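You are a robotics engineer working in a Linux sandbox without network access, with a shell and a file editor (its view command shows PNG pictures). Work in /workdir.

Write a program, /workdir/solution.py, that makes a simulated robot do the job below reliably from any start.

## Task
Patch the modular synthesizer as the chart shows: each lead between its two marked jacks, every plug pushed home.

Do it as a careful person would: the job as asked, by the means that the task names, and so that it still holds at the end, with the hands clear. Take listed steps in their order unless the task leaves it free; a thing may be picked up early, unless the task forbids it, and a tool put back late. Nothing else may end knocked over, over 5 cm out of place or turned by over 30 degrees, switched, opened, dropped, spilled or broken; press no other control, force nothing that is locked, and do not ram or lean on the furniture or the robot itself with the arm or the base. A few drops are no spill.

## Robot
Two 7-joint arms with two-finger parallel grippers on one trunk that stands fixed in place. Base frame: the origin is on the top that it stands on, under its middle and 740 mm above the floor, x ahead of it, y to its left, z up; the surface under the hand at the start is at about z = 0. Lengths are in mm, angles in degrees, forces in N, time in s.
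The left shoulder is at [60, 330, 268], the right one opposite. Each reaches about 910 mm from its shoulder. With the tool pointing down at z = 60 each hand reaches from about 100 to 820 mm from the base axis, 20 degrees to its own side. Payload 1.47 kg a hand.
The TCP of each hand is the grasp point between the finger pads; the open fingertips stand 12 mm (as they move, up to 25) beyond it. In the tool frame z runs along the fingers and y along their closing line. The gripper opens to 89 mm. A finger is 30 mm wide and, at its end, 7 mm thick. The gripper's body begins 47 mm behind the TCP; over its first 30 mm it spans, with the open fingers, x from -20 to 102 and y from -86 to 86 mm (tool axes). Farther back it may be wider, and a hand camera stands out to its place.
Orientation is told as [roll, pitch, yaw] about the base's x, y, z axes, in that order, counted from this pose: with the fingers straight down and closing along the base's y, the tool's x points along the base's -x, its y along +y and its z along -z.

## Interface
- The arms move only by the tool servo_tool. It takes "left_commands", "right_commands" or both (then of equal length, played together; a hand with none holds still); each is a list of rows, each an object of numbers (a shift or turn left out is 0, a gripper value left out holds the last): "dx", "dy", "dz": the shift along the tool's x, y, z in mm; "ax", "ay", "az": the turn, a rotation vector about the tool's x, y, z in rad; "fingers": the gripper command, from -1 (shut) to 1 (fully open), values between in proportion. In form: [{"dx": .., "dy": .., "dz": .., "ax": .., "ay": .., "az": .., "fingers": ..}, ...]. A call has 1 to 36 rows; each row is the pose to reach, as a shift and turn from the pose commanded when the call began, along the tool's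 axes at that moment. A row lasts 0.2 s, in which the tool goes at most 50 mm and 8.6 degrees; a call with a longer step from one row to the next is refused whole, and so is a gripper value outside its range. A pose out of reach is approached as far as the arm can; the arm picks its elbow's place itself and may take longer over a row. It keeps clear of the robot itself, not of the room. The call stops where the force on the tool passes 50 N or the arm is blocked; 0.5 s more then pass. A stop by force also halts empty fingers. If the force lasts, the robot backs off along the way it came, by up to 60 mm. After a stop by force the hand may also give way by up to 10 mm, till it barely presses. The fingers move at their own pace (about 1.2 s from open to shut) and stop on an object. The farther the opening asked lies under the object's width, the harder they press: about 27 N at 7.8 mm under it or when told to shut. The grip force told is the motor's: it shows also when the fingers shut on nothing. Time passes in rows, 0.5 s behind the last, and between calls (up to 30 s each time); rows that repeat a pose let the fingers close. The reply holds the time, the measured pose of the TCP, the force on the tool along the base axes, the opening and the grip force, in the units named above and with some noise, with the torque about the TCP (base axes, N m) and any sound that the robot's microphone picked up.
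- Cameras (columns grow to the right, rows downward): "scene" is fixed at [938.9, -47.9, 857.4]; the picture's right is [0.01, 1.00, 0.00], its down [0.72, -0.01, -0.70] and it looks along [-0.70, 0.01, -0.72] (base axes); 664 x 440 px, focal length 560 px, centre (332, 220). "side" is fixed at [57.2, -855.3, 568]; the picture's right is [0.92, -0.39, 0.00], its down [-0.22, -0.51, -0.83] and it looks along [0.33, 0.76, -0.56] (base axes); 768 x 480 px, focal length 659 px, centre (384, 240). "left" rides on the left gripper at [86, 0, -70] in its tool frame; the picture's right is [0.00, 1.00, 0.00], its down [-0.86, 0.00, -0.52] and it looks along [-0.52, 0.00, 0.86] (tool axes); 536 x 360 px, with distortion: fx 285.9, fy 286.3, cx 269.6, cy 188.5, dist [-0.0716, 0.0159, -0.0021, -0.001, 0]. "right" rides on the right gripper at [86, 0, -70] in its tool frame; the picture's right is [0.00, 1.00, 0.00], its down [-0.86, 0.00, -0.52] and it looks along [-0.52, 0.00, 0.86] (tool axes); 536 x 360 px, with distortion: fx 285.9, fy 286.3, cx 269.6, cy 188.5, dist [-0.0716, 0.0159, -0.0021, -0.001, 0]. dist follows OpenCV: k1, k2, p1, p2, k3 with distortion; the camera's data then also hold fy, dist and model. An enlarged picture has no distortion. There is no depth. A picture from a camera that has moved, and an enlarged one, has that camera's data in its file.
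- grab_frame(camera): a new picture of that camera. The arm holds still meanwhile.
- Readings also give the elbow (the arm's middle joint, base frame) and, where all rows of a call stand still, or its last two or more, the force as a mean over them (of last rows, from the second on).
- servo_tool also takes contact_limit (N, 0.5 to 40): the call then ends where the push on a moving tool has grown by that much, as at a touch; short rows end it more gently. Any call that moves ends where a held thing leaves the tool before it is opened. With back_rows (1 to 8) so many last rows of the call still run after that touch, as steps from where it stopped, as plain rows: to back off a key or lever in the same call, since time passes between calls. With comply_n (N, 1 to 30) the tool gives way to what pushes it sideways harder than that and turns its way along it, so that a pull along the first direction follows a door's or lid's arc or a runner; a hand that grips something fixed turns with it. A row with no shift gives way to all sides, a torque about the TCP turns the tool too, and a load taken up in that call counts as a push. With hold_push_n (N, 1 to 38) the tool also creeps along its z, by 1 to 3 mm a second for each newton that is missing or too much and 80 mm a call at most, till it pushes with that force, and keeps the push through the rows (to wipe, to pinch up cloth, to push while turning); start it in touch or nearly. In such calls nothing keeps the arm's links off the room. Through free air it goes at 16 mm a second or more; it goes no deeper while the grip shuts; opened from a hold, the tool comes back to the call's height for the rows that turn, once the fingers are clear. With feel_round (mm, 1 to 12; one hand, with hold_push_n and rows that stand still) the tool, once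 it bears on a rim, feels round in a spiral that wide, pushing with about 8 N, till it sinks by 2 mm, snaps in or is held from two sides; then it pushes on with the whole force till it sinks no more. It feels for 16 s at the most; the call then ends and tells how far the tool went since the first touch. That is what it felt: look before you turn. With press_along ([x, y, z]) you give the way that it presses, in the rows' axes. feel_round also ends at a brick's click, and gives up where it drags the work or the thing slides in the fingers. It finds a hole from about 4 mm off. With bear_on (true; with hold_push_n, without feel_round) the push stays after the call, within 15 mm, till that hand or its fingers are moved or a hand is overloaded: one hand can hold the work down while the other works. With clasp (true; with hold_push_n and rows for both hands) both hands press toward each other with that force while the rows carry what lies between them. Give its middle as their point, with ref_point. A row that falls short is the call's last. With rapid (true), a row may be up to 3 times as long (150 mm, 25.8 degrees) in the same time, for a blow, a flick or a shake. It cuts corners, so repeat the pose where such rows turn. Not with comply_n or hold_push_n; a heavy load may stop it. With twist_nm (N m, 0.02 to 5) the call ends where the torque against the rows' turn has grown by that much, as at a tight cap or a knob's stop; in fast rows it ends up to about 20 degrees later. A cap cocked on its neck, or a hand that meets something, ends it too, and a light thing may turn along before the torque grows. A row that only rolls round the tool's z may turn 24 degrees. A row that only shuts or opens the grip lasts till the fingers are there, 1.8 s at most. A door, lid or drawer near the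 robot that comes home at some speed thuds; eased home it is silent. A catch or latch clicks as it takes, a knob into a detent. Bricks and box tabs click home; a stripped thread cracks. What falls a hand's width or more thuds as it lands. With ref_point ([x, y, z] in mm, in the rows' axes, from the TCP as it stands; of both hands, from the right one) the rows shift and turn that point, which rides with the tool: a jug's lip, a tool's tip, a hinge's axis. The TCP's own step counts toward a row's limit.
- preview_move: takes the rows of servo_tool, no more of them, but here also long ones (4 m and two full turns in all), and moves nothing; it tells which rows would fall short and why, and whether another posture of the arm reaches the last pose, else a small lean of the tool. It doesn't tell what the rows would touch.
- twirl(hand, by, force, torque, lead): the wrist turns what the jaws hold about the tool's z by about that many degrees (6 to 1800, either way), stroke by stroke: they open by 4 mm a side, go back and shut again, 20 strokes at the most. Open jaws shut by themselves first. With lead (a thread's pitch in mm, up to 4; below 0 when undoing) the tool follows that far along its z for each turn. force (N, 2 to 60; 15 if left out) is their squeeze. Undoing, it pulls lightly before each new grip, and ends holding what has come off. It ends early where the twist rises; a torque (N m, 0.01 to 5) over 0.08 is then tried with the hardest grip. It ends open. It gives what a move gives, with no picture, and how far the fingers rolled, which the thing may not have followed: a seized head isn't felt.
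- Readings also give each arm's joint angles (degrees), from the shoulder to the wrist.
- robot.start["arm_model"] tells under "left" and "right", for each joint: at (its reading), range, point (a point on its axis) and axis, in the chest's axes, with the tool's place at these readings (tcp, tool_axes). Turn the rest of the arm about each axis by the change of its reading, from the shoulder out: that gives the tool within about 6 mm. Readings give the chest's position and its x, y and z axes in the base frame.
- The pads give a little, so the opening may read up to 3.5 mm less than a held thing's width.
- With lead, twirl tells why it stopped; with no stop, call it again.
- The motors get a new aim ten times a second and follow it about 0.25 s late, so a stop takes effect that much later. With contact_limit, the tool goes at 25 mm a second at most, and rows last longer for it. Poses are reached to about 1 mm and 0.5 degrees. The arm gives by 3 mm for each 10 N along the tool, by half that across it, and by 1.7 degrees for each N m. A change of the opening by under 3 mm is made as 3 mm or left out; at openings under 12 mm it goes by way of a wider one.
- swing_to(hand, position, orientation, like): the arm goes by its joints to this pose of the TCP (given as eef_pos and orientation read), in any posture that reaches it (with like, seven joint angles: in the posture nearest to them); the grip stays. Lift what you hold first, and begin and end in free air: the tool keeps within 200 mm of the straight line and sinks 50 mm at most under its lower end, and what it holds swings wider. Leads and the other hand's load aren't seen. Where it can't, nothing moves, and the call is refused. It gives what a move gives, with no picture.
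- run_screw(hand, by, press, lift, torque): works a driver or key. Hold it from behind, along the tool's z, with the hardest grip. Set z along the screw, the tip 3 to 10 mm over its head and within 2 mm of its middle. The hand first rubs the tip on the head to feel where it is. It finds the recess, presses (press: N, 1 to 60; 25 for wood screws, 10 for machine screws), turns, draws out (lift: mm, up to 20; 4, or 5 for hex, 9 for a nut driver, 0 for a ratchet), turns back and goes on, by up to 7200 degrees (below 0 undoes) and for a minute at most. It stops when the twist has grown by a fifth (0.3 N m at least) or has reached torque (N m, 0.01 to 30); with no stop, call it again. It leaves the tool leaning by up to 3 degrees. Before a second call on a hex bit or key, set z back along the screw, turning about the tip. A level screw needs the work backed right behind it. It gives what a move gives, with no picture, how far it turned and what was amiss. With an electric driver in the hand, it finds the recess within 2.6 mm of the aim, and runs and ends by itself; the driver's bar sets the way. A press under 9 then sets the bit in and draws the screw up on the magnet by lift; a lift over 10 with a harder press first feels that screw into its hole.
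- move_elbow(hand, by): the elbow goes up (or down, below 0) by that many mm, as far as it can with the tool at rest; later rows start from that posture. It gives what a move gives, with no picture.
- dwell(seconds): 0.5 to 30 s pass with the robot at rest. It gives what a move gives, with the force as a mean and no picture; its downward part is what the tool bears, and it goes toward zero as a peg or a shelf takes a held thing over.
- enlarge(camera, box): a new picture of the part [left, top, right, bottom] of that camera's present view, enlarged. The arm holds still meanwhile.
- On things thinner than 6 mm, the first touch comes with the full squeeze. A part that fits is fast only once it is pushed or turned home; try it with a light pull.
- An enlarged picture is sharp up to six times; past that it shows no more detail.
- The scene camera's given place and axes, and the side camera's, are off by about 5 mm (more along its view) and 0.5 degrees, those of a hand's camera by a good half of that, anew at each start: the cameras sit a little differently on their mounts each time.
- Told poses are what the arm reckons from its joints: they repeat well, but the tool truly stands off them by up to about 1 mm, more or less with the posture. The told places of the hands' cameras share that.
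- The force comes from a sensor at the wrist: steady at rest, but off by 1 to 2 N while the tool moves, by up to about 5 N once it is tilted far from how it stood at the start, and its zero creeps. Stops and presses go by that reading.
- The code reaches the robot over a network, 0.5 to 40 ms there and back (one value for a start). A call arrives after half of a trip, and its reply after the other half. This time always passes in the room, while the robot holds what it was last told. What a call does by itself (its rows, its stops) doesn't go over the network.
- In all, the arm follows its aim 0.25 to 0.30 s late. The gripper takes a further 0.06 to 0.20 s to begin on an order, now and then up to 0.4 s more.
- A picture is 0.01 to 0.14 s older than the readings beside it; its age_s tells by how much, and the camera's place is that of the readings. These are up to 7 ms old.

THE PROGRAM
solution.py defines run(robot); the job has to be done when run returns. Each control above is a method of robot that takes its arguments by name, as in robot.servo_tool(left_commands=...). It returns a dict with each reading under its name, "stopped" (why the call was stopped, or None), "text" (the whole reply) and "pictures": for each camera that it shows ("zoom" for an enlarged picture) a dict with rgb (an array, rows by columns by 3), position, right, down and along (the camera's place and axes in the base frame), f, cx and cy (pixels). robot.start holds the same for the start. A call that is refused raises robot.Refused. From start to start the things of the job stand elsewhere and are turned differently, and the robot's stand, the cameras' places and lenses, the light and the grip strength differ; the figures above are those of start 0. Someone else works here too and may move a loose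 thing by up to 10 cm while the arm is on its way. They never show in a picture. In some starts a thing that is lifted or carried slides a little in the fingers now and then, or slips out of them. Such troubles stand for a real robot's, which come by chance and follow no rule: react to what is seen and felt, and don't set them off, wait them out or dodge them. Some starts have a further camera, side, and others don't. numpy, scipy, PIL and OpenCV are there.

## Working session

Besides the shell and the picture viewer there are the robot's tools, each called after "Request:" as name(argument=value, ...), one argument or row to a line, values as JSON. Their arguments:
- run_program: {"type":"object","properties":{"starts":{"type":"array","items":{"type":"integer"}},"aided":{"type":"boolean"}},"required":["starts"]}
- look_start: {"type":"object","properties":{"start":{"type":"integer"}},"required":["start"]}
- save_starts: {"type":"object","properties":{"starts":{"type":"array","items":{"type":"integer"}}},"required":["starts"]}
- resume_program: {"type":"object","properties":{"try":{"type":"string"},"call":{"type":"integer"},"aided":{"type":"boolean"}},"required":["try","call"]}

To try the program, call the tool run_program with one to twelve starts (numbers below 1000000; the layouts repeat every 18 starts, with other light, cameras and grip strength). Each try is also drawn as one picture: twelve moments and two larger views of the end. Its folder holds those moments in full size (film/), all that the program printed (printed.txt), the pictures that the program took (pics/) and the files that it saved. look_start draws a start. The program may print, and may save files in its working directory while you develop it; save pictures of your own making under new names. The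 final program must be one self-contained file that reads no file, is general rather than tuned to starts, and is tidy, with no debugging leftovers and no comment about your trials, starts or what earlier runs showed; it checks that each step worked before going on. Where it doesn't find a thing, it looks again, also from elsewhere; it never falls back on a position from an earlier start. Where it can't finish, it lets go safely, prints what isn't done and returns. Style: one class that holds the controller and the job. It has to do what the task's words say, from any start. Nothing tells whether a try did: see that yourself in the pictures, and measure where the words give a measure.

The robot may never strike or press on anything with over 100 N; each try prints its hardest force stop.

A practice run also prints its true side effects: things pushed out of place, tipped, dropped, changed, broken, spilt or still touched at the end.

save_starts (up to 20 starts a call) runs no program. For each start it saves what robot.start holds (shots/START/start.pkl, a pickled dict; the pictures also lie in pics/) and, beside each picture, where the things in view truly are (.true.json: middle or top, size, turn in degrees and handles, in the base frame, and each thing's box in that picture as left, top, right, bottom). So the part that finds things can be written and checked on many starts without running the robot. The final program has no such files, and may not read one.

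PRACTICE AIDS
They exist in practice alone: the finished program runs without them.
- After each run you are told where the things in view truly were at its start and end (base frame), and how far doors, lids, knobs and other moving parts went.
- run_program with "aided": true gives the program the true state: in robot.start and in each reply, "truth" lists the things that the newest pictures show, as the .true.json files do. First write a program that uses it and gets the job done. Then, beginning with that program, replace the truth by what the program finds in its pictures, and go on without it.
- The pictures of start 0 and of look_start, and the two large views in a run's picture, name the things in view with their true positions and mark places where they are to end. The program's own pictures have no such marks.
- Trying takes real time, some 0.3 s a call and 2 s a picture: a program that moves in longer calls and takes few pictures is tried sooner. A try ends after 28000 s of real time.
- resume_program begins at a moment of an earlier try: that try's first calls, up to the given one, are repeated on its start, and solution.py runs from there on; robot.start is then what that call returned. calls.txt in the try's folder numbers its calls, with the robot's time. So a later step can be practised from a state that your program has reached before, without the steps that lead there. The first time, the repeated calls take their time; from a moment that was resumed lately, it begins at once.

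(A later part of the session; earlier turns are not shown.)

```bash
cd /workdir; cat src/40_plug.py
```

```text
    # ---------------------------------------------------------------- cords and plugs

    def sight(self, view, name, points):
        """Like sample, with nan also where the synthesizer's case is in the way."""
        local, lens = self.to_panel(points), self.to_panel(self.camera(view)[0])
        below = np.minimum(local[..., 2:], 0)
        top = local + (lens - local) * below / (below - max(lens[2], 1))
        hidden = (local[..., 2] < -3) & (np.abs(top[..., :2]) < CASE).all(-1)
        return np.where(hidden, np.nan, self.sample(view, name, points))

    def trace(self, views, colour):
        """Points of a lead, and how thick it is there.

        Each pixel of its colour is followed to the height at which the other views show that colour too.
        """
        heights = np.arange(3.0, 310, 3.5)
        points, thickness = [], []
        shapes = [self.lead_shape(view, colour) for view in views]
        for view, (depth, ridge) in zip(views, shapes):
            view.maps["lead"] = cv2.GaussianBlur(1.0 * (depth > 0), (0, 0), 1.0) + 0 * self.layer(view, colour)
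            view.maps["ridge"] = ridge
        for view, (depth, ridge) in zip(views, shapes):
            rows, columns = np.nonzero((depth > 0) & (ridge > 0.8 * maximum_filter(ridge, 3)))
            if not len(rows):
                continue
            chosen = self.random.permutation(len(rows))[:800]
            rows, columns = rows[chosen], columns[chosen]
            lens, rays = self.camera(view)[0], self.rays(view, np.c_[columns, rows])
            ranges = (heights - lens[2]) / np.minimum(rays[:, 2:], -0.1)
            line = lens + rays[:, None] * ranges[..., None]
            seen = np.array([self.sight(other, "lead", line) for other in views])
            votes = np.nansum(np.minimum(seen * 6, 1.7) - 0.7, 0) + 0.4 * (heights < 12)
            ray, height = np.nonzero(votes > np.maximum(2.35, votes.max(1, keepdims=True) - 0.3))
            centred = np.zeros(votes.shape)
            centred[ray, height] = np.nansum([self.sample(other, "ridge", line[ray, height]) for other in views], 0)
            best, sure = (np.arange(len(rows)), centred.argmax(1)), centred.max(1) > 0
            points += list(line[best][sure])
            thickness += list((depth[rows, columns] * ranges[best] / view.focus[0])[sure])
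        points, thickness = np.reshape(points, (-1, 3)), np.array(thickness)
        on_chart = (points - self.on_chart(self.chart, [0, 0])) @ self.chart_frame(self.chart).T
        keep = (np.abs(on_chart[:, 0]) > CHART_SIZE[0] / 2) | (on_chart[:, 2] < -30)
        keep &= cKDTree(points).query_ball_point(points, 9, return_length=True) > 4
        return points[keep], thickness[keep]

    def lead_shape(self, view, colour):
        """How deep each pixel lies within a slim patch of a colour, and a map that peaks along its middle."""
        tint = np.nan_to_num(self.layer(view, colour))
        ground = cv2.medianBlur((255 * tint).astype(np.uint8), 31) / 255
        tint = cv2.GaussianBlur(tint, (0, 0), 0.7) - 3 * maximum_filter(ground, 9)
        patches, count = label(tint > 0.27, np.ones((3, 3)))
        real = np.bincount(patches.ravel(), np.maximum(tint - 0.3, 0).ravel(), count + 1) > 4
        solid = cv2.morphologyEx((real[patches] & (patches > 0)).astype(np.uint8), cv2.MORPH_CLOSE, np.ones((3, 3)))
        depth = distance_transform_edt(solid)
        return depth, cv2.GaussianBlur(depth + solid * tint, (0, 0), 1.0)

    def plug_score(self, views, colour, middles, axes):
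        """From 0 to 1, how well the views show plugs with these barrel middles and axes."""
        s, radius, across = np.array(PLUG_INSIDE + PLUG_OUTSIDE, float).T[..., None]
        values = []
        for view in views:
            side = self.unit(np.cross(axes, self.camera(view)[0] - middles))[:, None]
            points = (middles[:, None] + (MIDDLE - s) * axes[:, None] + across * side
                      + np.sqrt(np.maximum(radius ** 2 - across ** 2, 0)) * np.cross(side, axes[:, None]))
            values.append(self.sight(view, colour, points))
        count = np.isfinite(values).sum(0)
        mean = np.nansum(values, 0) / np.maximum(count, min(2, len(views)))
        mean[:, len(PLUG_INSIDE):] += 0.2 * (count[:, len(PLUG_INSIDE):] == 0)
        return mean[:, :len(PLUG_INSIDE)].mean(1) - mean[:, len(PLUG_INSIDE):].mean(1)

    def match_plug(self, views, colour, middle, axis, spread, swing, normal=None):
        """The plug that the views show best near a guess, kept in the plane of a normal if one is given."""
        plane = np.eye(3) - (0 if normal is None else np.outer(normal, normal))
        middles, axes = middle[None], axis[None]
        for scale, count in ((1, 2500), (0.4, 600), (0.2, 300), (0.1, 300), (0.05, 300)):
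            parents = self.random.integers(len(middles), size=count)
            noise = scale * self.random.normal(size=(2, count, 3)) @ plane
            middles = np.r_[middles, middles[parents] + spread * noise[0]]
            axes = np.r_[axes, self.unit(axes[parents] + swing * noise[1])]
            score = self.plug_score(views, colour, middles, axes)
            stray = 0.01 * (np.linalg.norm(middles - middle, axis=1) / spread + np.linalg.norm(axes - axis, axis=1) / swing)
            best = np.argsort(stray - score)[:10]
            middles, axes, score = middles[best], axes[best], score[best]
        middle, axis = middles[:5].mean(0), self.unit(axes[:5].mean(0))
        return Record(colour=colour, tip=middle + MIDDLE * axis, axis=axis, score=score[0])

    def find_plugs(self, views, colour, points, thickness):
        """The plugs at the thick places of a traced lead, the clearest first."""
        plugs = []
        points = points[np.argsort(-thickness)[:np.sum(thickness > 5.5)]]
        for _ in range(6):
            if not len(points):
                break
            near = np.linalg.norm((points - points[0]) * [1, 1, 0.4], axis=1) < 18
            middle = np.median(points[near], 0)
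            plug = self.match_plug(views, colour, middle, UP, 4, 50)
            if middle[2] < 25:
                level = np.r_[middle[:2], self.floor(views[0].hand) + RADIUS]
                lying = self.match_plug(views, colour, level, self.heading(180), 5, 50, UP)
                plug = lying if lying.score > plug.score - 0.05 else plug
            if plug.score > 0.6:
                plugs.append(plug)
                near |= self.beside(points, plug) < 14
            points = points[~near]
        plugs.sort(key=lambda plug: -plug.score)
        return [plug for i, plug in enumerate(plugs)
                if all(self.beside(np.array([plug.tip - MIDDLE * plug.axis]), other)[0] > 12 for other in plugs[:i])]

    def beside(self, points, plug):
        """How far points lie from a plug's body, seen from above."""
        ends = (plug.tip - np.array([[COLLAR], [TAIL]]) * plug.axis) * [1, 1, 0]
        return self.rod_distance(points * [1, 1, 0], ends[:1], ends[1:])[:, 0]

    def plug_edges(self, lens, tip, axis):
        """Points on the edges that a plug shows to a lens, and the ways across those edges."""
        s, radius, slope, side, angle = PLUG_EDGES[:, :5].T[..., None]
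        ahead = (lens - tip) @ axis
        offset = lens - tip - ahead * axis
        angle = angle + side * np.arccos(np.clip((radius - slope * (ahead + s)) / np.linalg.norm(offset), -1, 1))
        outward = np.cos(angle) * self.unit(offset) + np.sin(angle) * np.cross(axis, self.unit(offset))
        points = tip - s * axis + radius * outward
        across = self.unit(np.cross(np.where(side, slope * outward - axis, np.cross(axis, outward)), points - lens))
        return points, across * np.sign(np.sum(across * np.where(side, outward, axis), 1, keepdims=True))

    def edge_strength(self, view, colour, points, across, steps):
        """From 0 to 1, how clearly a view shows each of a plug's edges at steps across it."""
        lines, half = points[:, None] + steps[:, None] * across[:, None], 0.5 * across[:, None]
        pixels = np.linalg.norm(self.project(view, points + across) - self.project(view, points), axis=1)
        rise = np.gradient([self.sample(view, name, lines) for name in "RGB"], steps, axis=2) / (pixels[:, None] + 0.1)
        sign = PLUG_EDGES[:, 5:]
        strength = np.where(sign, np.maximum(sign * rise.sum(0) / 3 ** 0.5, 0), np.linalg.norm(rise, axis=0))
        fading = np.clip(2 * (self.sample(view, colour, lines - half) - self.sample(view, colour, lines + half)), 0, 1)
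        strength = np.nan_to_num(strength * np.where(PLUG_EDGES[:, :1] == BARREL, fading, 1))
        return strength / (strength + 0.5)

    def fit_plug(self, view, guess, trust=1.0):
        """A plug fitted from coarse to fine to its edges in an enlarged view; trust keeps it near the guess."""
        lens, steps = self.camera(view)[0], np.arange(-4, 4.01, 0.05)
        pivots = np.linalg.svd(guess.axis[None])[2][1:]
        prior = (trust * np.array([0.1, 0.1, 0.1, 3, 3])) ** 2

        def moved(values):
            axis = self.unit(guess.axis + values[3:] @ pivots)
            return guess.tip + values[:3] + BARREL * (axis - guess.axis), axis

        values = np.zeros(5)
        for blur in (1.0, 0.5, 0.25, 0.12, 0.06):
            points, across = self.plug_edges(lens, *moved(values))
            effect = np.array([np.sum((self.plug_edges(lens, *moved(values + nudge))[0] - points) * across, 1)
                               for nudge in np.eye(5) / 1000]) * 1000
            table = gaussian_filter1d(self.edge_strength(view, guess.colour, points, across, steps), blur / 0.05)
            table /= (table.max(1, keepdims=True) + table.max()) / 2 + 0.02
            spread = np.linalg.cholesky(np.linalg.inv(effect @ effect.T / len(points) / blur ** 2 + np.diag(prior)))
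            changes = np.zeros((1, 5))
            for scale in (1.5, 0.7, 0.3):
                noise = scale * self.random.normal(size=(400, 5)) @ spread.T
                changes = np.r_[changes, self.random.choice(changes, len(noise)) + noise]
                spots = np.broadcast_arrays(np.arange(len(points)), (changes @ effect - steps[0]) / 0.05)
                score = map_coordinates(table, spots, order=1).mean(1)
                best = np.argsort(0.003 * (values + changes) ** 2 @ prior - score)[:12]
                changes, score = changes[best], score[best]
            values = values + changes[:5].mean(0)
        tip, axis = moved(values)
        return Record(colour=guess.colour, tip=tip, axis=axis, score=score[0])

    def recognise(self, view, plug, spread):
        """The plug as an enlarged view shows it, sought from where it is expected and from other leans."""
        middle = plug.tip - MIDDLE * plug.axis
        ray = self.unit(middle - self.camera(view)[0])
        lean = self.unit(ray - (ray @ plug.axis) * plug.axis)
        steady = self.fit_plug(view, plug, 12)
        if steady.score > 0.78:
            return steady
        starts = [self.match_plug([view], plug.colour, middle, self.unit(plug.axis + tilt * lean), spread, 0.2, ray)
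                  for tilt in (0, -0.4, 0.4)]
        free = self.fit_plug(view, max((self.fit_plug(view, start) for start in [plug, *starts]),
                                       key=lambda fit: fit.score))
        return free if free.score > steady.score + (0.08 if free.score < 0.75 else 0.02) else steady

    def survey(self, hand, stations):
        """Look over the hand's side of the table from some stations."""
        views = [self.look(hand) for station in stations if self.visit(hand, station)]
        if len(views) >= 3:
            self.study(views)
        return len(views) >= 3

    def study(self, views):
        """Map the cords and find the plugs that are not home."""
        self.loose = []
        stubs = np.reshape([self.mouth(jack) for jack in [*self.seated, *self.proud]], (-1, 3))
        for colour in COLOURS:
            points, thickness = self.trace(views, colour)
            self.cords[colour] = points[np.unique(points // 3, axis=0, return_index=True)[1]]
            free = self.rod_distance(points, stubs, stubs + 80 * UP).min(1, initial=99) > 16
            plugs = [Record(colour=colour, tip=self.mouth(jack) + (self.proud[jack] - COLLAR) * UP, axis=-UP, score=1.0)
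                     for jack in self.patch[colour] if jack in self.proud]
            if len(plugs) < len(self.open_jacks(colour)):
                plugs += self.find_plugs(views, colour, points[free], thickness[free])
            self.loose += plugs[:len(self.open_jacks(colour))]

    def open_jacks(self, colour):
        return [jack for jack in self.patch[colour] if jack not in self.seated]

    def inspect(self, hand, plug, spread):
        """Look closely at a plug near where it is expected.  Gives it as it is seen, or None."""
        corners = np.r_[np.eye(3), -np.eye(3)] * (5 + spread)
        view = self.look(hand, np.concatenate([plug.tip - s * plug.axis + corners for s in (0, TAIL)]))
        seen = self.recognise(view, plug, spread)
        return seen if seen.score > 0.58 else None

    def rise(self, hand, jack):
        """How far the plug in a jack stands above home, seen from aslant; inf if there is none, nan if unclear.

        The lower edge of its barrel is measured against the front edge of the jack's washer.
        """
        centre, heights = self.on_panel([*JACKS[jack], 0], hand), np.arange(-4, 42, 0.2)
        view = self.look(hand, centre + 20 * UP + 28 * np.r_[np.eye(3), -np.eye(3)])
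        front = self.unit((self.camera(view)[0] - centre) * [1, 1, 0])
        spokes = np.array([front @ self.turn("z", angle) for angle in np.linspace(-30, 30, 7)])
        lifted = centre + heights[:, None, None] * UP
        tint = self.sample(view, self.seated[jack], lifted + RADIUS * spokes)
        light = self.sample(view, "light", lifted[heights < 4] + WASHER * spokes)
        if np.isnan(tint).any() or np.isnan(light).any():
            return np.nan
        if tint.mean() < 0.05:
            return np.inf
        barrel, washer = heights[[np.cumsum(0.5 * tint.max() - tint, 0).argmax(0), np.diff(light, axis=0).argmin(0)]]
        rises = barrel - washer - (NUT + BARREL - COLLAR)
        rise = np.median(rises)
        return rise if np.sum(np.abs(rises - rise) < 0.7) >= 5 and rise > -2 else np.nan

    def reopen(self, jack, rise):
        """Note that the plug in a jack is not home."""
        del self.seated[jack]
        if rise < COLLAR:
            self.proud[jack] = rise

    def check(self, hand):
        """Look from the side at the plugs on the hand's half of the panel, and note those that are not home."""
        rises = {jack: [] for jack in self.seated if SIDE[hand] * JACKS[jack][1] > 0}
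        for station in CHECK_STATIONS:
            if rises and self.visit(hand, station):
                rises = {jack: [*seen, self.rise(hand, jack)] for jack, seen in rises.items()}
                rises = {jack: seen for jack, seen in rises.items() if not seen[-1] < PROUD}
        for jack, seen in rises.items():
            if not np.isnan(seen).all():
                self.reopen(jack, np.nanmin(seen))
```

```bash
cd /workdir; cat src/50_plan.py
```

```text
    # ---------------------------------------------------------------- planning

    def hold(self, plug, slant, behind=0.0):
        """A plug in the tool frame when the fingers' corners take its barrel, or its cord that far behind it.

        Its cord leads to an anchor, to which it is tied if the lead's other plug is in a jack.
        """
        flip, way = np.sign(slant), 1 if abs(slant) <= 90 else -1
        sin, cos = np.sin(np.radians(abs(slant))), np.cos(np.radians(slant))
        axis, normal = np.array([flip * sin, 0, cos]), np.array([flip * cos, 0, -sin])
        reach = MIDDLE + behind + way * (0.18 * min(abs(slant), 180 - abs(slant)) - 1)
        tied = [self.mouth(jack) + 90 * UP for jack in self.patch[plug.colour] if jack in self.seated]
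        free = [other.tip - 130 * other.axis for other in self.loose if other.colour == plug.colour and other is not plug]
        return Record(colour=plug.colour, tip=np.array([-12.5 * flip * way, 0, 22]) + 3 * normal + reach * axis,
                      axis=axis, behind=behind, anchor=(tied + free + [plug.tip - 200 * plug.axis])[0], tied=bool(tied))

    def tool_pose(self, held, tip, axis, side):
        """The tool pose that brings a held plug to a tip and axis, with the hand toward a side of it."""
        side = self.unit(side - (side @ axis) * axis)
        normal = self.unit(held.axis[2] * held.axis - UP)
        axes = np.c_[axis, side, np.cross(axis, side)] @ np.array([held.axis, normal, np.cross(held.axis, normal)])
        return tip - axes @ held.tip, axes

    def rate(self, hand, poses, balls, world, ways):
        """Postures for tool poses that are come to along ways, as (index of the pose, joints, cost)."""
        place, axes = (np.array(part) for part in zip(*poses))
        parts = np.linspace(0, 1, 4)[:, None, None, None]
        centres = place[:, None] + balls[:, :3] @ axes.transpose(0, 2, 1) + parts * ways[:, None]
        gaps = (self.room(centres, world) - balls[:, 3]).min(0)
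        press = self.cord_press(centres, balls[:, 3], world).max(0)
        tips = balls[:, 3] < 10
        cost = (0.3 * np.maximum(4 - gaps[:, ~tips].min(1), 0) + 0.6 * press[:, tips].max(1)
                + 0.06 * press[:, ~tips].max(1))
        clear = np.flatnonzero((gaps[:, tips].min(1) > -0.5) & (gaps[:, ~tips].min(1) > -1))
        owner, joints = self.postures(hand, [poses[i] for i in clear])
        if not len(owner):
            return []
        owner = clear[owner]
        raised, exact = self.solve(hand, place[owner] + ways[owner], axes[owner], joints, False, 8)
        gaps = self.gaps(hand, joints, balls, world)[0]
        clear = exact & (gaps[:, len(balls):].min(1) > 0) & (gaps.min(1) > -2)
        cost = cost[owner] + np.maximum(self.strain(hand, joints), self.strain(hand, raised))
        return list(zip(owner[clear], raised[clear], cost[clear]))

    def sides(self, axis):
        """The sides from which the hand may come to a plug or cord with this axis."""
        if abs(axis[2]) > 0.7:
            sides = self.heading(np.arange(0, 360, 30.0))
        else:
            across = self.unit(np.cross(axis, UP))
            sides = np.array([np.cross(across, axis) + roll * across for roll in (0, -0.12, 0.12, -0.5, 0.5)])
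        return self.unit(sides - np.outer(sides @ axis, axis))

    def grasps(self, hand, plug, options):
        """The possible ones of some options (slant, behind, tip, axis, side) to take a plug or its cord."""
        if not options:
            return []
        holds = [self.hold(plug, slant, behind) for slant, behind, *_ in options]
        poses = [self.tool_pose(held, *option[2:]) for held, option in zip(holds, options)]
        ways = 1.5 * HOVER * np.array([option[-1] for option in options])
        world = self.obstacles(hand, None if holds[0].behind else plug)
        if holds[0].behind:
            world.cords = self.cloud(self.cords[other] for other in COLOURS if other != plug.colour)
        return [Record(plug=plug, slant=options[i][0], held=holds[i], side=options[i][-1], joints=joints, jack=None,
                       goal=poses[i], pose=(poses[i][0] + ways[i], poses[i][1]), cost=cost + 3 * abs(poses[i][1][2, 1]))
                for i, joints, cost in self.rate(hand, poses, self.hand_balls(OPENING), world, ways)]

    def plug_grasps(self, hand, plug):
        slants = SLANTS if self.standing(plug) else SLANTS + STEEP_SLANTS
        return self.grasps(hand, plug, [(slant, 0, plug.tip, plug.axis, side)
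                                        for slant in slants for side in self.sides(plug.axis)])

    def cord_grasps(self, hand, plug):
        """The ways to take a plug by its cord, which is followed from the plug's end."""
        points, way = self.cords[plug.colour], -plug.axis
        spots, seen = [plug.tip - TAIL * plug.axis], [False]
        while len(spots) < 14 and (len(spots) < 4 or any(seen[-3:])):
            near = points[np.linalg.norm(points - spots[-1] - 16 * way, axis=1) < 11]
            seen.append(len(near) > 1)
            way = self.unit(near.mean(0) - spots[-1]) if seen[-1] else way
            spots.append(spots[-1] + 16 * way)
        options = []
        for i in np.flatnonzero(seen[:-1]):
            axis, behind = self.unit(spots[i - 1] - spots[i + 1]), TAIL - MIDDLE + 16 * i
            lying = spots[i][2] < self.floor(hand) + 12
            axis = self.unit(axis * [1, 1, 0]) if lying else axis
            for side in self.sides(axis)[:1 if lying else None]:
                spot = spots[i] - 6 * side
                spot[2] = max(spot[2], self.floor(hand) + 6.2)
                options += [(slant, behind, spot + (MIDDLE + behind) * axis, axis, side) for slant in CORD_SLANTS]
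        return self.grasps(hand, plug, options)

    def insertions(self, hand, held, jack, world):
        """The ways to put a held plug into a jack, each with the posture that hovers over it."""
        sides = self.heading(np.arange(0, 360, 12.0))
        poses = [self.tool_pose(held, self.mouth(jack, hand) - COLLAR * UP, -UP, side) for side in sides]
        way = (COLLAR + HOVER) * UP
        rated = self.rate(hand, poses, self.hand_balls(OPENING - 4), world, np.tile(way, (len(poses), 1)))
        return [Record(side=sides[i], joints=joints, goal=poses[i], pose=(poses[i][0] + way, poses[i][1]),
                       cost=cost + max(sides[i] @ (self.on_panel([1, 0, 0]) - self.on_panel([0, 0, 0])), 0))
                for i, joints, cost in rated]

    def layings(self, hand, held):
        """The ways to lay a held plug down beside the case, where it is easily taken again."""
        world, poses, costs = self.obstacles(hand), [], []
        for x, y, azimuth in itertools.product((-80, -30, 20, 70), (250, 290, 330, 370), (75, 105, 135, 165)):
            tail = self.on_panel([x, SIDE[hand] * y, RADIUS + 5 - PANEL_HEIGHT], hand)
            axis = self.heading(SIDE[hand] * azimuth)
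            body = tail + np.array([[0], [MIDDLE - 25], [TAIL]]) * axis
            crowd = np.maximum(50 - world.cords.query(body)[0], 0).max()
            slack = abs(np.linalg.norm(held.anchor - tail) - 210)
            if abs(body[2, 1]) < TABLE_REACH and self.room(body + 20 * UP, world).min() > 25:
                poses.append(self.tool_pose(held, body[2], axis, UP))
                costs.append(crowd / 8 + slack / 50 + 2 * axis @ self.unit(held.anchor - tail)
                             + 3 * (y < 280 and azimuth > 120))
        ways = np.tile(HOVER * UP, (len(poses), 1))
        rated = self.rate(hand, poses, self.hand_balls(OPENING), world, ways) if poses else []
        return [Record(joints=joints, goal=poses[i], pose=(poses[i][0] + ways[i], poses[i][1]), cost=cost + costs[i])
                for i, joints, cost in rated]

    def rank(self, hand, start, held, ways):
        """Ways to bring a held plug somewhere from a posture, as (cost, way), the best first."""
        if not ways:
            return []
        change = np.array([way.joints for way in ways]) - start
        path = start + np.linspace(0.2, 1, 9)[:, None, None] * change
        snag = self.snag(hand, path.reshape(-1, 7), held).reshape(len(path), -1)
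        costs = [way.cost for way in ways] + 0.15 * np.sum(change ** 2, 1) + 0.06 * snag.max(0) + 0.08 * snag[-1]
        return [(costs[i], ways[i]) for i in np.argsort(costs)]

    def feasible(self, hand, ways):
        """Those of the ways whose goals the robot can take, found one by one."""
        verdicts = {}
        for way in ways:
            key = id(way.goal)
            if key not in verdicts and len(verdicts) < 80:
                verdicts[key] = self.possible(hand, way.goal)
            if verdicts.get(key):
                yield way

    def standing(self, plug):
        """The open jack of its lead in which a plug stands, or None."""
        for jack in self.open_jacks(plug.colour):
            offset = plug.tip - self.mouth(jack)
            if plug.axis[2] < -0.9 and np.linalg.norm(offset[:2]) < 8 and offset[2] < 0:
                return jack
        return None

    def next_jack(self, plug):
        """A lead goes first into its nearer jack, so that its other plug stays beside the case."""
        taken = [self.standing(other) for other in self.loose if other is not plug]
        jacks = sorted(self.open_jacks(plug.colour),
                       key=lambda jack: (jack in taken, abs(self.to_panel(plug.tip)[1] - JACKS[jack][1])))
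        return self.standing(plug) or jacks[0]

    def burden(self, colour):
        """How far another unfinished lead lies above this one where the two meet."""
        mine, rise = self.cords[colour], 0.0
        for other in COLOURS:
            theirs = self.cords[other]
            apart = np.linalg.norm(mine[:, None, :2] - theirs[:, :2], axis=2)
            if other != colour and self.open_jacks(other) and apart.min(initial=99) < 9:
                upper, lower = theirs[(apart < 14).any(0), 2], mine[(apart < 14).any(1), 2]
                rise = max(rise, upper.clip(0, 25).mean() - lower.clip(0, 25).mean())
        return rise

    def urgency(self, plug):
        """Lower for plugs that should go first: of a lead that is begun or lies on top, and for the back row."""
        begun = len(self.open_jacks(plug.colour)) == 1
        front = min(JACKS[jack][0] for jack in self.patch[plug.colour]) < -30
        return (-20 * begun - 20 * bool(self.standing(plug)) + 3 * front + 4 * min(self.burden(plug.colour), 2)
                + 60 * max(0.85 - plug.score, 0))

    def choices(self, hand, plug):
        """The grasps of a plug with their costs; those without a jack only serve to lay it elsewhere."""
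        jack, world = self.next_jack(plug), self.obstacles(hand, plug)
        if self.standing(plug):
            return [Record(**vars(grasp) | {"jack": jack}) for grasp in self.plug_grasps(hand, plug)]
        world.cords = self.cloud(self.cords[other] for other in COLOURS if other != plug.colour)
        ways = {slant: self.insertions(hand, self.hold(plug, slant), jack, world) for slant in SLANTS}
        if not any(ways.values()):
            return []
        detour = 12 + 3 * self.relaid.count(plug.colour)
        grasps = self.plug_grasps(hand, plug)
        for grasp in grasps:
            ranked = self.rank(hand, grasp.joints, grasp.held, ways.get(grasp.slant))
            direct = ranked[0][0] + ((grasp.slant - 48) / 14) ** 2 if ranked else np.inf
            grasp.jack = jack if direct < detour else None
            grasp.cost += min(direct, detour) + (grasp.slant < 0)
        for grasp in self.cord_grasps(hand, plug):
            grasp.cost += detour + 2 + grasp.held.behind / 40 + abs(abs(grasp.slant) - 90) / 30
            grasps.append(grasp)
        return grasps

    def plan(self, hand):
        """The best grasp of a loose plug for this hand, or None.  What was tried before counts against it."""
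        grasps = []
        for plug in self.loose:
            if SIDE[hand] * self.to_panel(plug.tip)[1] < -120:
                continue
            tried = [place for tip, place in self.tried if np.linalg.norm(plug.tip - tip) < 20]
            urgency = self.urgency(plug) + 2 * len(tried)
            for grasp in self.choices(hand, plug):
                grasp.cost += urgency + sum(6 for place in tried if np.linalg.norm(grasp.pose[0] - place) < 25)
                grasps.append(grasp)
        return next(self.feasible(hand, sorted(grasps, key=lambda grasp: grasp.cost)), None)
```

```bash
cd /workdir; cat src/60_act.py dev_tail.py exp.py; cat body1.py body2.py mkres.py
```

```text
    # ---------------------------------------------------------------- taking and plugging

    def blind(self, grasp):
        """A cord is taken where it was mapped, and a plug that stands in a jack where that jack is."""
        return bool(grasp.held.behind) or self.standing(grasp.plug) in self.proud

    def approach(self, hand, grasp):
        """Hover over a plug and look at it closely, planning anew if it lies otherwise.  Gives the grasp or None."""
        for _ in range(3):
            plug = grasp.plug
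            if not self.travel(hand, grasp.joints, grasp.pose, plug):
                break
            if self.blind(grasp):
                return grasp
            seen = self.inspect(hand, plug, 8)
            if not seen:
                break
            agrees = np.linalg.norm(seen.tip - plug.tip) < 7 and self.angle(seen.axis, plug.axis) < 7
            plug.tip, plug.axis, plug.score = seen.tip, seen.axis, 1.0
            if agrees:
                return grasp
            grasp = self.plan(hand)
            if grasp is None:
                return None
        self.tried.append((grasp.plug.tip, grasp.pose[0]))
        return None

    def lower(self, hand, grasp):
        """Lower the fingers round a plug, by sight unless it is taken blind.  True if they got there."""
        plug, blind = grasp.plug, self.blind(grasp)
        for height, step in ((20, 5), (0, 3), (0, 2)):
            place, axes = grasp.goal if blind else self.tool_pose(grasp.held, plug.tip, plug.axis, grasp.side)
            if np.linalg.norm(place - self.pose(hand)[0]) < 1.5:
                break
            if not self.follow(hand, [(place + height * grasp.side, axes)], limit=4, step=step):
                if np.linalg.norm(place - self.pose(hand)[0]) > (6 if blind else 3.5):
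                    return False
                self.shift(hand, 0.5 * grasp.side)
                break
            plug = plug if blind else self.inspect(hand, plug, 4)
            if plug is None:
                return False
        return True

    def take(self, hand, grasp):
        """Take hold of a plug or its cord.  True if the fingers are shut on it."""
        self.tried.append((grasp.plug.tip, grasp.pose[0]))
        if self.lower(hand, grasp):
            self.grip(hand, 0)
            self.held[hand] = grasp.held
            if self.holding(hand) and self.width(hand) < 2 * RADIUS + 1.5:
                self.loose = [other for other in self.loose if other is not grasp.plug]
                self.cords[grasp.plug.colour] = np.zeros((0, 3))
                return True
            self.release(hand)
        self.shift(hand, 60 * grasp.side, limit=8)
        return False

    def holding(self, hand):
        """Whether the opening shows that the plug or cord is still between the fingers."""
        return self.width(hand) > (1 if self.held[hand].behind else 2 * RADIUS - 2.5)

    def release(self, hand):
        self.grip(hand, OPENING)
        self.held[hand] = None

    def let_go(self, hand):
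        """Lower what the hand holds until it touches, open the fingers and draw back."""
        if self.width(hand) > 1:
            self.shift(hand, -min(self.pose(hand)[0][2], 150) * UP, limit=4, step=3)
            self.shift(hand, UP)
        self.release(hand)
        self.shift(hand, 60 * UP, limit=8)

    def measure(self, hand):
        """See how the plug sits in the fingers.  False if they have lost it."""
        held, (place, axes) = self.held[hand], self.pose(hand)
        guess = Record(colour=held.colour, tip=place + axes @ held.tip, axis=axes @ held.axis)
        if self.holding(hand) and not held.behind:
            if seen := self.inspect(hand, guess, 3) or self.inspect(hand, guess, 12):
                held.tip, held.axis = (seen.tip - place) @ axes, seen.axis @ axes
        return self.holding(hand)

    def carry(self, hand, find_ways):
        """Carry the held plug by the best of the ways found for it, anew if it shifts.  Gives that way or None."""
        held, failed = self.held[hand], []
        for _ in range(4):
            tip, axis, start = held.tip, held.axis, self.joints(hand)
            ranked = [way for _, way in self.rank(hand, start, held, find_ways())
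                      if all(np.abs(way.joints - joints).max() > 0.3 for joints in failed)]
            for way in itertools.islice(self.feasible(hand, ranked), 3):
                arrived = self.travel(hand, way.joints, way.pose)
                failed += [] if arrived else [way.joints]
                if arrived or np.abs(self.joints(hand) - start).max() > 0.02:
                    break
            else:
                return None
            if not self.measure(hand):
                return None
            if arrived and np.linalg.norm(held.tip - tip) < 5 and self.angle(held.axis, axis) < 4:
                return way
        return None

    def lay_down(self, hand):
        """Put the held plug down beside the case, or else where it is."""
        held = self.held[hand]
        self.relaid.append(held.colour)
        if self.holding(hand):
            self.carry(hand, lambda: self.layings(hand, held))
        self.let_go(hand)

    def depth(self, hand, jack):
        """How deep the held plug's tip stands under the mouth of a jack."""
        place, axes = self.pose(hand)
        return self.mouth(jack, hand)[2] - (place + axes @ self.held[hand].tip)[2]

    def enter(self, hand, jack, side):
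        """Find the jack's hole with the plug's tip.  True if the tip is well inside."""
        mouth, across = self.mouth(jack, hand), np.cross(UP, side)
        for out, over in ((0, 0), (2, 0), (-2, 0), (0, 2), (0, -2), (3, 2), (-3, -2), (3, -2), (-3, 2)):
            place, axes = self.tool_pose(self.held[hand], mouth + out * side + over * across, -UP, side)
            if not self.follow(hand, [(place + 5 * UP, axes)], limit=6):
                return False
            self.shift(hand, -14 * UP, limit=5, step=1.2)
            if self.depth(hand, jack) > 4.5:
                return True
            self.shift(hand, 8 * UP)
            if not self.measure(hand):
                return False
        return False

    def press(self, hand, jack, zero, force):
        """Press the plug down in steps, giving way sideways, until it snaps in or bears that force."""
        self.snapped = False
        for _ in range(24):
            load, depth, snapped = self.force(hand) - zero, self.depth(hand, jack), self.snapped
            if load[2] > force or depth > COLLAR + 4:
                break
            step = 1.5 if snapped else np.clip(COLLAR - 17 - depth, 0, 8) + np.clip((force + 4 - load[2]) / 6, 1, 3)
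            if not self.shift(hand, 0.12 * load * [1, 1, 0] - step * UP, step=3) or snapped:
                break
        self.shift(hand, 0.3 * (self.force(hand) - zero))
        return self.snapped

    def seat(self, hand, jack, side, zero):
        """Push the plug home and let go; if the fingers slide on its barrel, they push on its shoulder."""
        held = self.held[hand]
        if not self.press(hand, jack, zero, 32):
            self.grip(hand, OPENING)
            held.tip = held.tip + SHOULDER * held.axis
            self.shift(hand, (self.depth(hand, jack) + 2) * UP, limit=8)
            self.grip(hand, 9.5)
            self.press(hand, jack, zero, 42)
        self.release(hand)
        self.cords[held.colour] = self.arch(self.mouth(jack) + 30 * UP, held.anchor)
        for way in (25 * side + 22 * UP, 45 * side + 20 * UP):
            if not self.shift(hand, way, limit=5):
                self.shift(hand, -0.2 * way, limit=5)
        self.seated[jack] = held.colour
        if (rise := self.rise(hand, jack)) >= PROUD:
            self.reopen(jack, rise)
        return jack in self.seated

    def handle(self, hand, grasp):
        """Take a plug and put it into its jack, or lay it where that can be done.  True if that worked."""
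        standing, zero = self.standing(grasp.plug), self.force(hand)
        taken = self.take(hand, grasp)
        self.proud.pop(standing, None)
        if not taken:
            return False
        if standing:
            return self.seat(hand, standing, self.unit(grasp.side * [1, 1, 0]), zero)
        self.shift(hand, 60 * UP, limit=10)
        if self.measure(hand) and grasp.jack:
            way = self.carry(hand, lambda: self.insertions(hand, grasp.held, grasp.jack, self.obstacles(hand)))
            zero = self.force(hand)
            if way and self.enter(hand, grasp.jack, way.side):
                return self.seat(hand, grasp.jack, way.side, zero)
            self.shift(hand, 40 * UP, limit=8)
        self.lay_down(hand)
        return grasp.jack is None

    def work(self, hand, stations):
        """Let one hand plug in what it can."""
        failures = 0
        for _ in range(16):
            grasp = failures < 4 and self.missing() and self.survey(hand, stations) and self.plan(hand)
            if not grasp:
                break
            grasp = self.approach(hand, grasp)
            failures = 0 if grasp and self.handle(hand, grasp) else failures + 1

    def missing(self):
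        return [jack for colour in self.patch for jack in self.open_jacks(colour)]

    def patch_all(self):
        """Let the hands take turns until all plugs are seen to be home.  One works while the other waits."""
        ready = set()
        for hand in HANDS:
            self.grip(hand, OPENING)
        self.park("left")
        for extra in range(ROUNDS):
            for hand in HANDS[::-1]:
                if hand not in ready:
                    ready |= {hand} if self.calibrate(hand) else set()
                    self.park(hand)
            hands = [hand for hand in HANDS if hand in ready]
            for hand in hands:
                self.work(hand, TABLE_STATIONS + OTHER_STATIONS[extra % 2::2] * (extra > 0))
                self.park(hand)
            for hand in hands:
                self.check(hand)
                self.park(hand)
            if self.patch and not self.missing():
                return

    def job(self):
        """Do the job; whatever happens, end with empty hands and tell what is not done."""
        try:
            self.patch_all()
        except self.robot.Refused as refusal:
            print("Stopped by a refused call:", refusal)
            for hand in HANDS:
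                if self.held[hand]:
                    self.let_go(hand)
                self.park(hand)
        if not self.patch:
            print("Not done: the synthesizer or its chart was not found.")
        elif self.missing():
            print("Not done: no plug is home in", ", ".join(self.missing()))


import pickle, time, copy
np.set_printoptions(precision=1, suppress=True, linewidth=250)
def I(v): return '('+' '.join('%.0f'%x for x in np.ravel(v))+')'
def AZ(v): return np.degrees(np.arctan2(v[1],v[0]))%360
def P(p): return None if p is None else '%s%s az%.0f el%.0f s%.2f'%(p.colour[0],I(p.tip),AZ(p.axis),np.degrees(np.arcsin(p.axis[2])),getattr(p,'score',0))
class Dev(Patcher):
    def __init__(self, robot):
        self.n=0; self.nos=0; self.out=open('trace.txt','w'); self.verbose=None; self.events=[]
        super().__init__(robot); self.log=[]; self.t0=time.time(); self.tag='cal'; self.last=None; self.arg=None
    def say(self,*a): print('[c%d %.0fs p%d]'%(self.n,self.state['t'],len(self.log)),*a,flush=True,file=self.out)
    def note(self,*a): self.say('!!',*a); self.events.append(' '.join(map(str,a))+'@%d'%self.n)
    def call(self, control, **a):
        self.n+=1
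        try: r=super().call(control, **a)
        except self.robot.Refused as e:
            self.say('  REFUSED',control,str(e)[:200]); raise
        if r.get('stopped'):
            h=a.get('hand') or ('left' if 'left_commands' in a else 'right')
            if 'as much as was asked' in r['stopped']: self.say('  touch',sys._getframe(2).f_code.co_name,sys._getframe(3).f_code.co_name,I(self.pose(h)[0]),I(self.force(h)))
            else: self.note('STOP',control,r['stopped'][:120])
        known=('t:','left','right','chest','head','stop')
        extra=[l for l in r['text'].split('\n') if l and not l.startswith(known) and control not in('grab_frame','enlarge','preview_move')]
        if extra:
            if self.verbose is not None: self.verbose.append(str(extra))
            else: self.say('  text',extra)
        return r
    def look(self, hand, points=None):
        v=super().look(hand, points)
        d=dict(vars(v)); d['maps']={}; d['rgb']=cv2.imencode('.png',v.rgb)[1]
        self.log.append(dict(view=d,tag=self.tag,t=self.state['t'],pose=self.pose(hand),truth=self.state.get('truth'),held=copy.deepcopy(self.held[hand]),seated=dict(self.seated),n=self.n,arg=copy.deepcopy(self.arg),joints={h:self.joints(h) for h in HANDS}))
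        return v
    def snap(self):
        cam='side' if 'side' in self.robot.start['pictures'] else 'scene'
        self.call('grab_frame',camera=cam)
    def calibrate(self,h):
        r=super().calibrate(h); self.say('cal',h,r,self.mount[h]*[1,1,1,57,57,57],self.panel.get(h),self.chart)
        if not r: self.note('calibration failed',h)
        return r
    def survey(self,hand,st):
        self.tag='survey'; r=super().survey(hand,st); self.say('SURVEY',hand,'; '.join(P(p) for p in self.loose)); self.dump(); return r
    def plan(self,hand):
        self.nos=0; t=time.time(); g=super().plan(hand)
        self.say('PLAN',g and '%s -> %s slant %d behind %d side %s J%s cost %.1f'%(P(g.plug),g.jack,g.slant,g.held.behind,g.side,I(np.degrees(g.joints)),g.cost),'nos',self.nos,'%.0fs'%(time.time()-t)); return g
    def approach(self,hand,g):
        r=super().approach(hand,g)
        if not r: self.note('approach failed',P(g.plug))
        return r
    def inspect(self,hand,plug,*a):
        self.tag='inspect'; self.arg=(plug,a); r=super().inspect(hand,plug,*a); self.tag='zoom'; self.last=r
        if self.held[hand] is None or r is None: self.say(' inspect',P(r))
        return r
    def measure(self,hand):
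        r=super().measure(hand); h=self.held[hand]; self.say(' measure',r,h.tip,'slant %.1f'%np.degrees(np.arctan2(h.axis[0],h.axis[2])),'s%.2f'%(self.last.score if self.last else 0),'w',self.width(hand),'F',I(self.force(hand)))
        if not r: self.note('lost w%.0f'%self.width(hand))
        elif not self.last and not h.behind: self.note('unseen')
        return r
    def take(self,hand,g):
        r=super().take(hand,g)
        if not r: self.note('take failed',P(g.plug))
        return r
    def carry(self,hand,f):
        r=super().carry(hand,f); self.say('CARRY',r and '%.0f'%AZ(getattr(r,'side',UP)),I(np.degrees(self.joints(hand))),'snag %.0f'%self.snag(hand,self.joints(hand)[None],self.held[hand])[0]); self.snap()
        if not r: self.note('carry failed')
        return r
    def lay_down(self,hand):
        self.note('lay',self.held[hand].colour,self.held[hand].behind); super().lay_down(hand); self.snap()
    def enter(self,hand,jack,side):
        self.arg=jack
        n=self.n; r=super().enter(hand,jack,side); self.say('ENTER',r,'tries',(self.n-n+2)//4)
        if not r: self.note('enter failed',jack)
        elif self.n-n>3: self.events.append('e%d'%((self.n-n+2)//4))
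        return r
    def depth(self,hand,jack):
        r=super().depth(hand,jack)
        if self.verbose is not None: self.verbose.append('%.1f/%.0f'%(r,self.force(hand)[2]))
        return r
    def press(self,hand,jack,zero,force):
        self.verbose=[]; r=super().press(hand,jack,zero,force); v,self.verbose=self.verbose,None; self.say('PRESS',r,*v)
        if not r: self.note('no snap',jack,force)
        return r
    def possible(self,hand,pose):
        r=super().possible(hand,pose); self.nos+=not r; return r
    def rise(self,hand,jack):
        r=super().rise(hand,jack); self.rises.append('%s %.1f'%(jack,r)); return r
    def seat(self,hand,jack,*a):
        self.rises=[]; self.tag='seat'; self.arg=jack; r=super().seat(hand,jack,*a); self.say('SEAT',r,self.rises); self.snap()
        if not r: self.note('seat failed',self.rises)
        return r
    def check(self,hand):
        self.rises=[]; self.tag='check'; n=set(self.seated); super().check(hand); self.say('CHECK',hand,list(dict.fromkeys(self.rises)))
        if n-set(self.seated): self.note('unseated',n-set(self.seated))
    def travel(self,hand,goal,pose,*a,**k):
        n=self.n; r=super().travel(hand,goal,pose,*a,**k)
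        if not r: self.say('  travel failed' if self.n>n else '  no route',I(pose[0]),I(np.degrees(goal)),'at',I(self.pose(hand)[0]),I(np.degrees(self.joints(hand))))
        return r
    def dump(self):
        pickle.dump(dict(log=self.log,mount=self.mount,panel=self.panel,chart=self.chart,patch=self.patch,seated=self.seated,grey=self.grey),open('log.pkl','wb'))
import sys
def run(robot):
    d=Dev(robot)
    try: d.job()
    finally: d.dump(); print(len(d.seated),'; '.join(d.events))
def body(d,hand,S):
    held=d.held[hand]
    def pic(tag):
        place,axes=d.pose(hand); d.tag=tag
        d.look(hand,place+axes@(held.tip-25*held.axis)+38*np.r_[np.eye(3),-np.eye(3)])
    if d.state['t']>690:
        jack='FILTER OUT'; held.tip=held.tip+19*held.axis; pic('before')
        d.call('enlarge',camera='scene',box=[270,150,400,240])
        for k in range(8):
            print(d.depth(hand,jack),d.force(hand),d.state[hand+'_torque'],d.width(hand),np.degrees(d.joints(hand)))
            d.aim[hand]=d.pose(hand); d.shift(hand,-(3 if k==0 else 1)*UP,step=3)
            if d.force(hand)[2]>42: break
        pic('after'); return
    jack=S['arg']; place,axes=d.pose(hand); side=d.unit(-axes[:,2]*[1,1,0]); mouth=d.mouth(jack,hand)
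    def go(out,up,**k):
        r=d.follow(hand,[d.tool_pose(held,mouth+out*side+up*UP,-UP,side)],limit=6); 
        if not r: print('stopped',out,up,d.force(hand))
    go(0,6); pic('low')
    go(-25,6); pic('out'); go(0,6); pic('back')
    go(0,110); pic('high'); go(-25,110); go(-25,6); pic('out2'); go(0,6); pic('back2')
def body(d,hand,S):
    held=d.held[hand]
    def pic(tag):
        place,axes=d.pose(hand); d.tag=tag
        d.look(hand,place+axes@(held.tip-25*held.axis)+38*np.r_[np.eye(3),-np.eye(3)])
    jack=S['arg']; place,axes=d.pose(hand); side=d.unit(-axes[:,2]*[1,1,0]); mouth=d.mouth(jack,hand)
    world=d.obstacles(hand); balls=d.tool_balls(16,held)
    def pose(out,up): return d.tool_pose(held,mouth+out*side+up*UP,-UP,side)
    def free(out):
        for o in np.arange(0,out,5*np.sign(out))+5*np.sign(out):
            p,a=pose(o,5)
            if (d.room(p+balls[:,:3]@a.T,world)-balls[:,3]).min()<-1: return o-5*np.sign(out)
        return out
    def go(out,up,**k):
        r=d.follow(hand,[pose(out,up)],limit=6)
        if not r: print('stopped',out,up,d.force(hand))
    zero=d.force(hand)
    for name,path in (('A',[(0,5)]),('B',[(0,5),(free(30),5),(0,5)]),('C',[(0,110),(free(50),110),(free(50),5),(free(-20),5),(0,5)]),('D',[(0,110),(free(-60),110),(free(-60),5),(free(25),5),(0,5)])):
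        for w in path: go(*w)
        pic(name); out=[name,str([int(w[0]) for w in path])]
        if d.enter(hand,jack,side):
            for k in range(14):
                load,depth=d.force(hand)-zero,d.depth(hand,jack); out.append('%.1f/%.0f'%(depth,load[2]))
                if depth>27 or load[2]>26: break
                d.shift(hand,0.12*load*[1,1,0]-(np.clip(13-depth,0,8)+2.2)*UP,step=3)
            pic(name+' in'); out.append('pull')
            for k in range(14):
                d.shift(hand,5*UP,step=3); load,depth=d.force(hand)-zero,d.depth(hand,jack); out.append('%.0f/%.0f'%(depth,load[2]))
                if depth<-4: break
            t=held.tip; d.measure(hand); out.append('slid %s'%(held.tip-t))
        else: pic('none')
        print(*out)
"""python3 mkres.py body.py RUN:picture:time ... -> exp.py that resumes with the state logged at that picture"""
import sys,pickle,base64,glob,numpy as np
from types import SimpleNamespace
S={}
for a in sys.argv[2:]:
    run,i,t=a.split(':'); D=pickle.load(open(f'runs/{run}/log.pkl','rb')); e=D['log'][int(i)]
    n=int(run.split('start')[1].split('_')[0]); st=pickle.load(open(f'shots/{n%18}/start.pkl','rb'))
    pics={h:{k:(v if k!='rgb' else None) for k,v in st['pictures'][h].items()} for h in('left','right')}
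    S[float(t)]=dict(start={k:v for k,v in st.items() if k not in('pictures','truth')},pics=pics,hand=e['view']['hand'],held=e['held'],seated=e['seated'],arg=e['arg'],**{k:D[k] for k in('mount','panel','chart','patch','grey')})
b=base64.b64encode(pickle.dumps(S)).decode()
open('exp.py','w').write(f'''
import base64
STATES=pickle.loads(base64.b64decode("{b}"))
class Wrap:
    def __init__(s,robot,S):
        s.r=robot; s.start=dict(S['start']); s.start.update({{k:v for k,v in robot.start.items() if k!='pictures'}})
        s.start['pictures']={{h:dict(p,rgb=np.zeros((360,536,3),np.uint8)) for h,p in S['pics'].items()}}
        s.start['arm_model']=S['start']['arm_model']
    def __getattr__(s,k): return getattr(s.r,k)
def run(robot):
    t=robot.start['t']; S=STATES[min(STATES,key=lambda k:abs(k-t))]
    d=Dev(Wrap(robot,S))
    for k in('mount','panel','chart','patch','grey','seated'): setattr(d,k,S[k])
    d.held[S['hand']]=S['held']
    try: body(d,S['hand'],S)
    finally: d.dump(); print('; '.join(d.events))
'''+open(sys.argv[1]).read())
```

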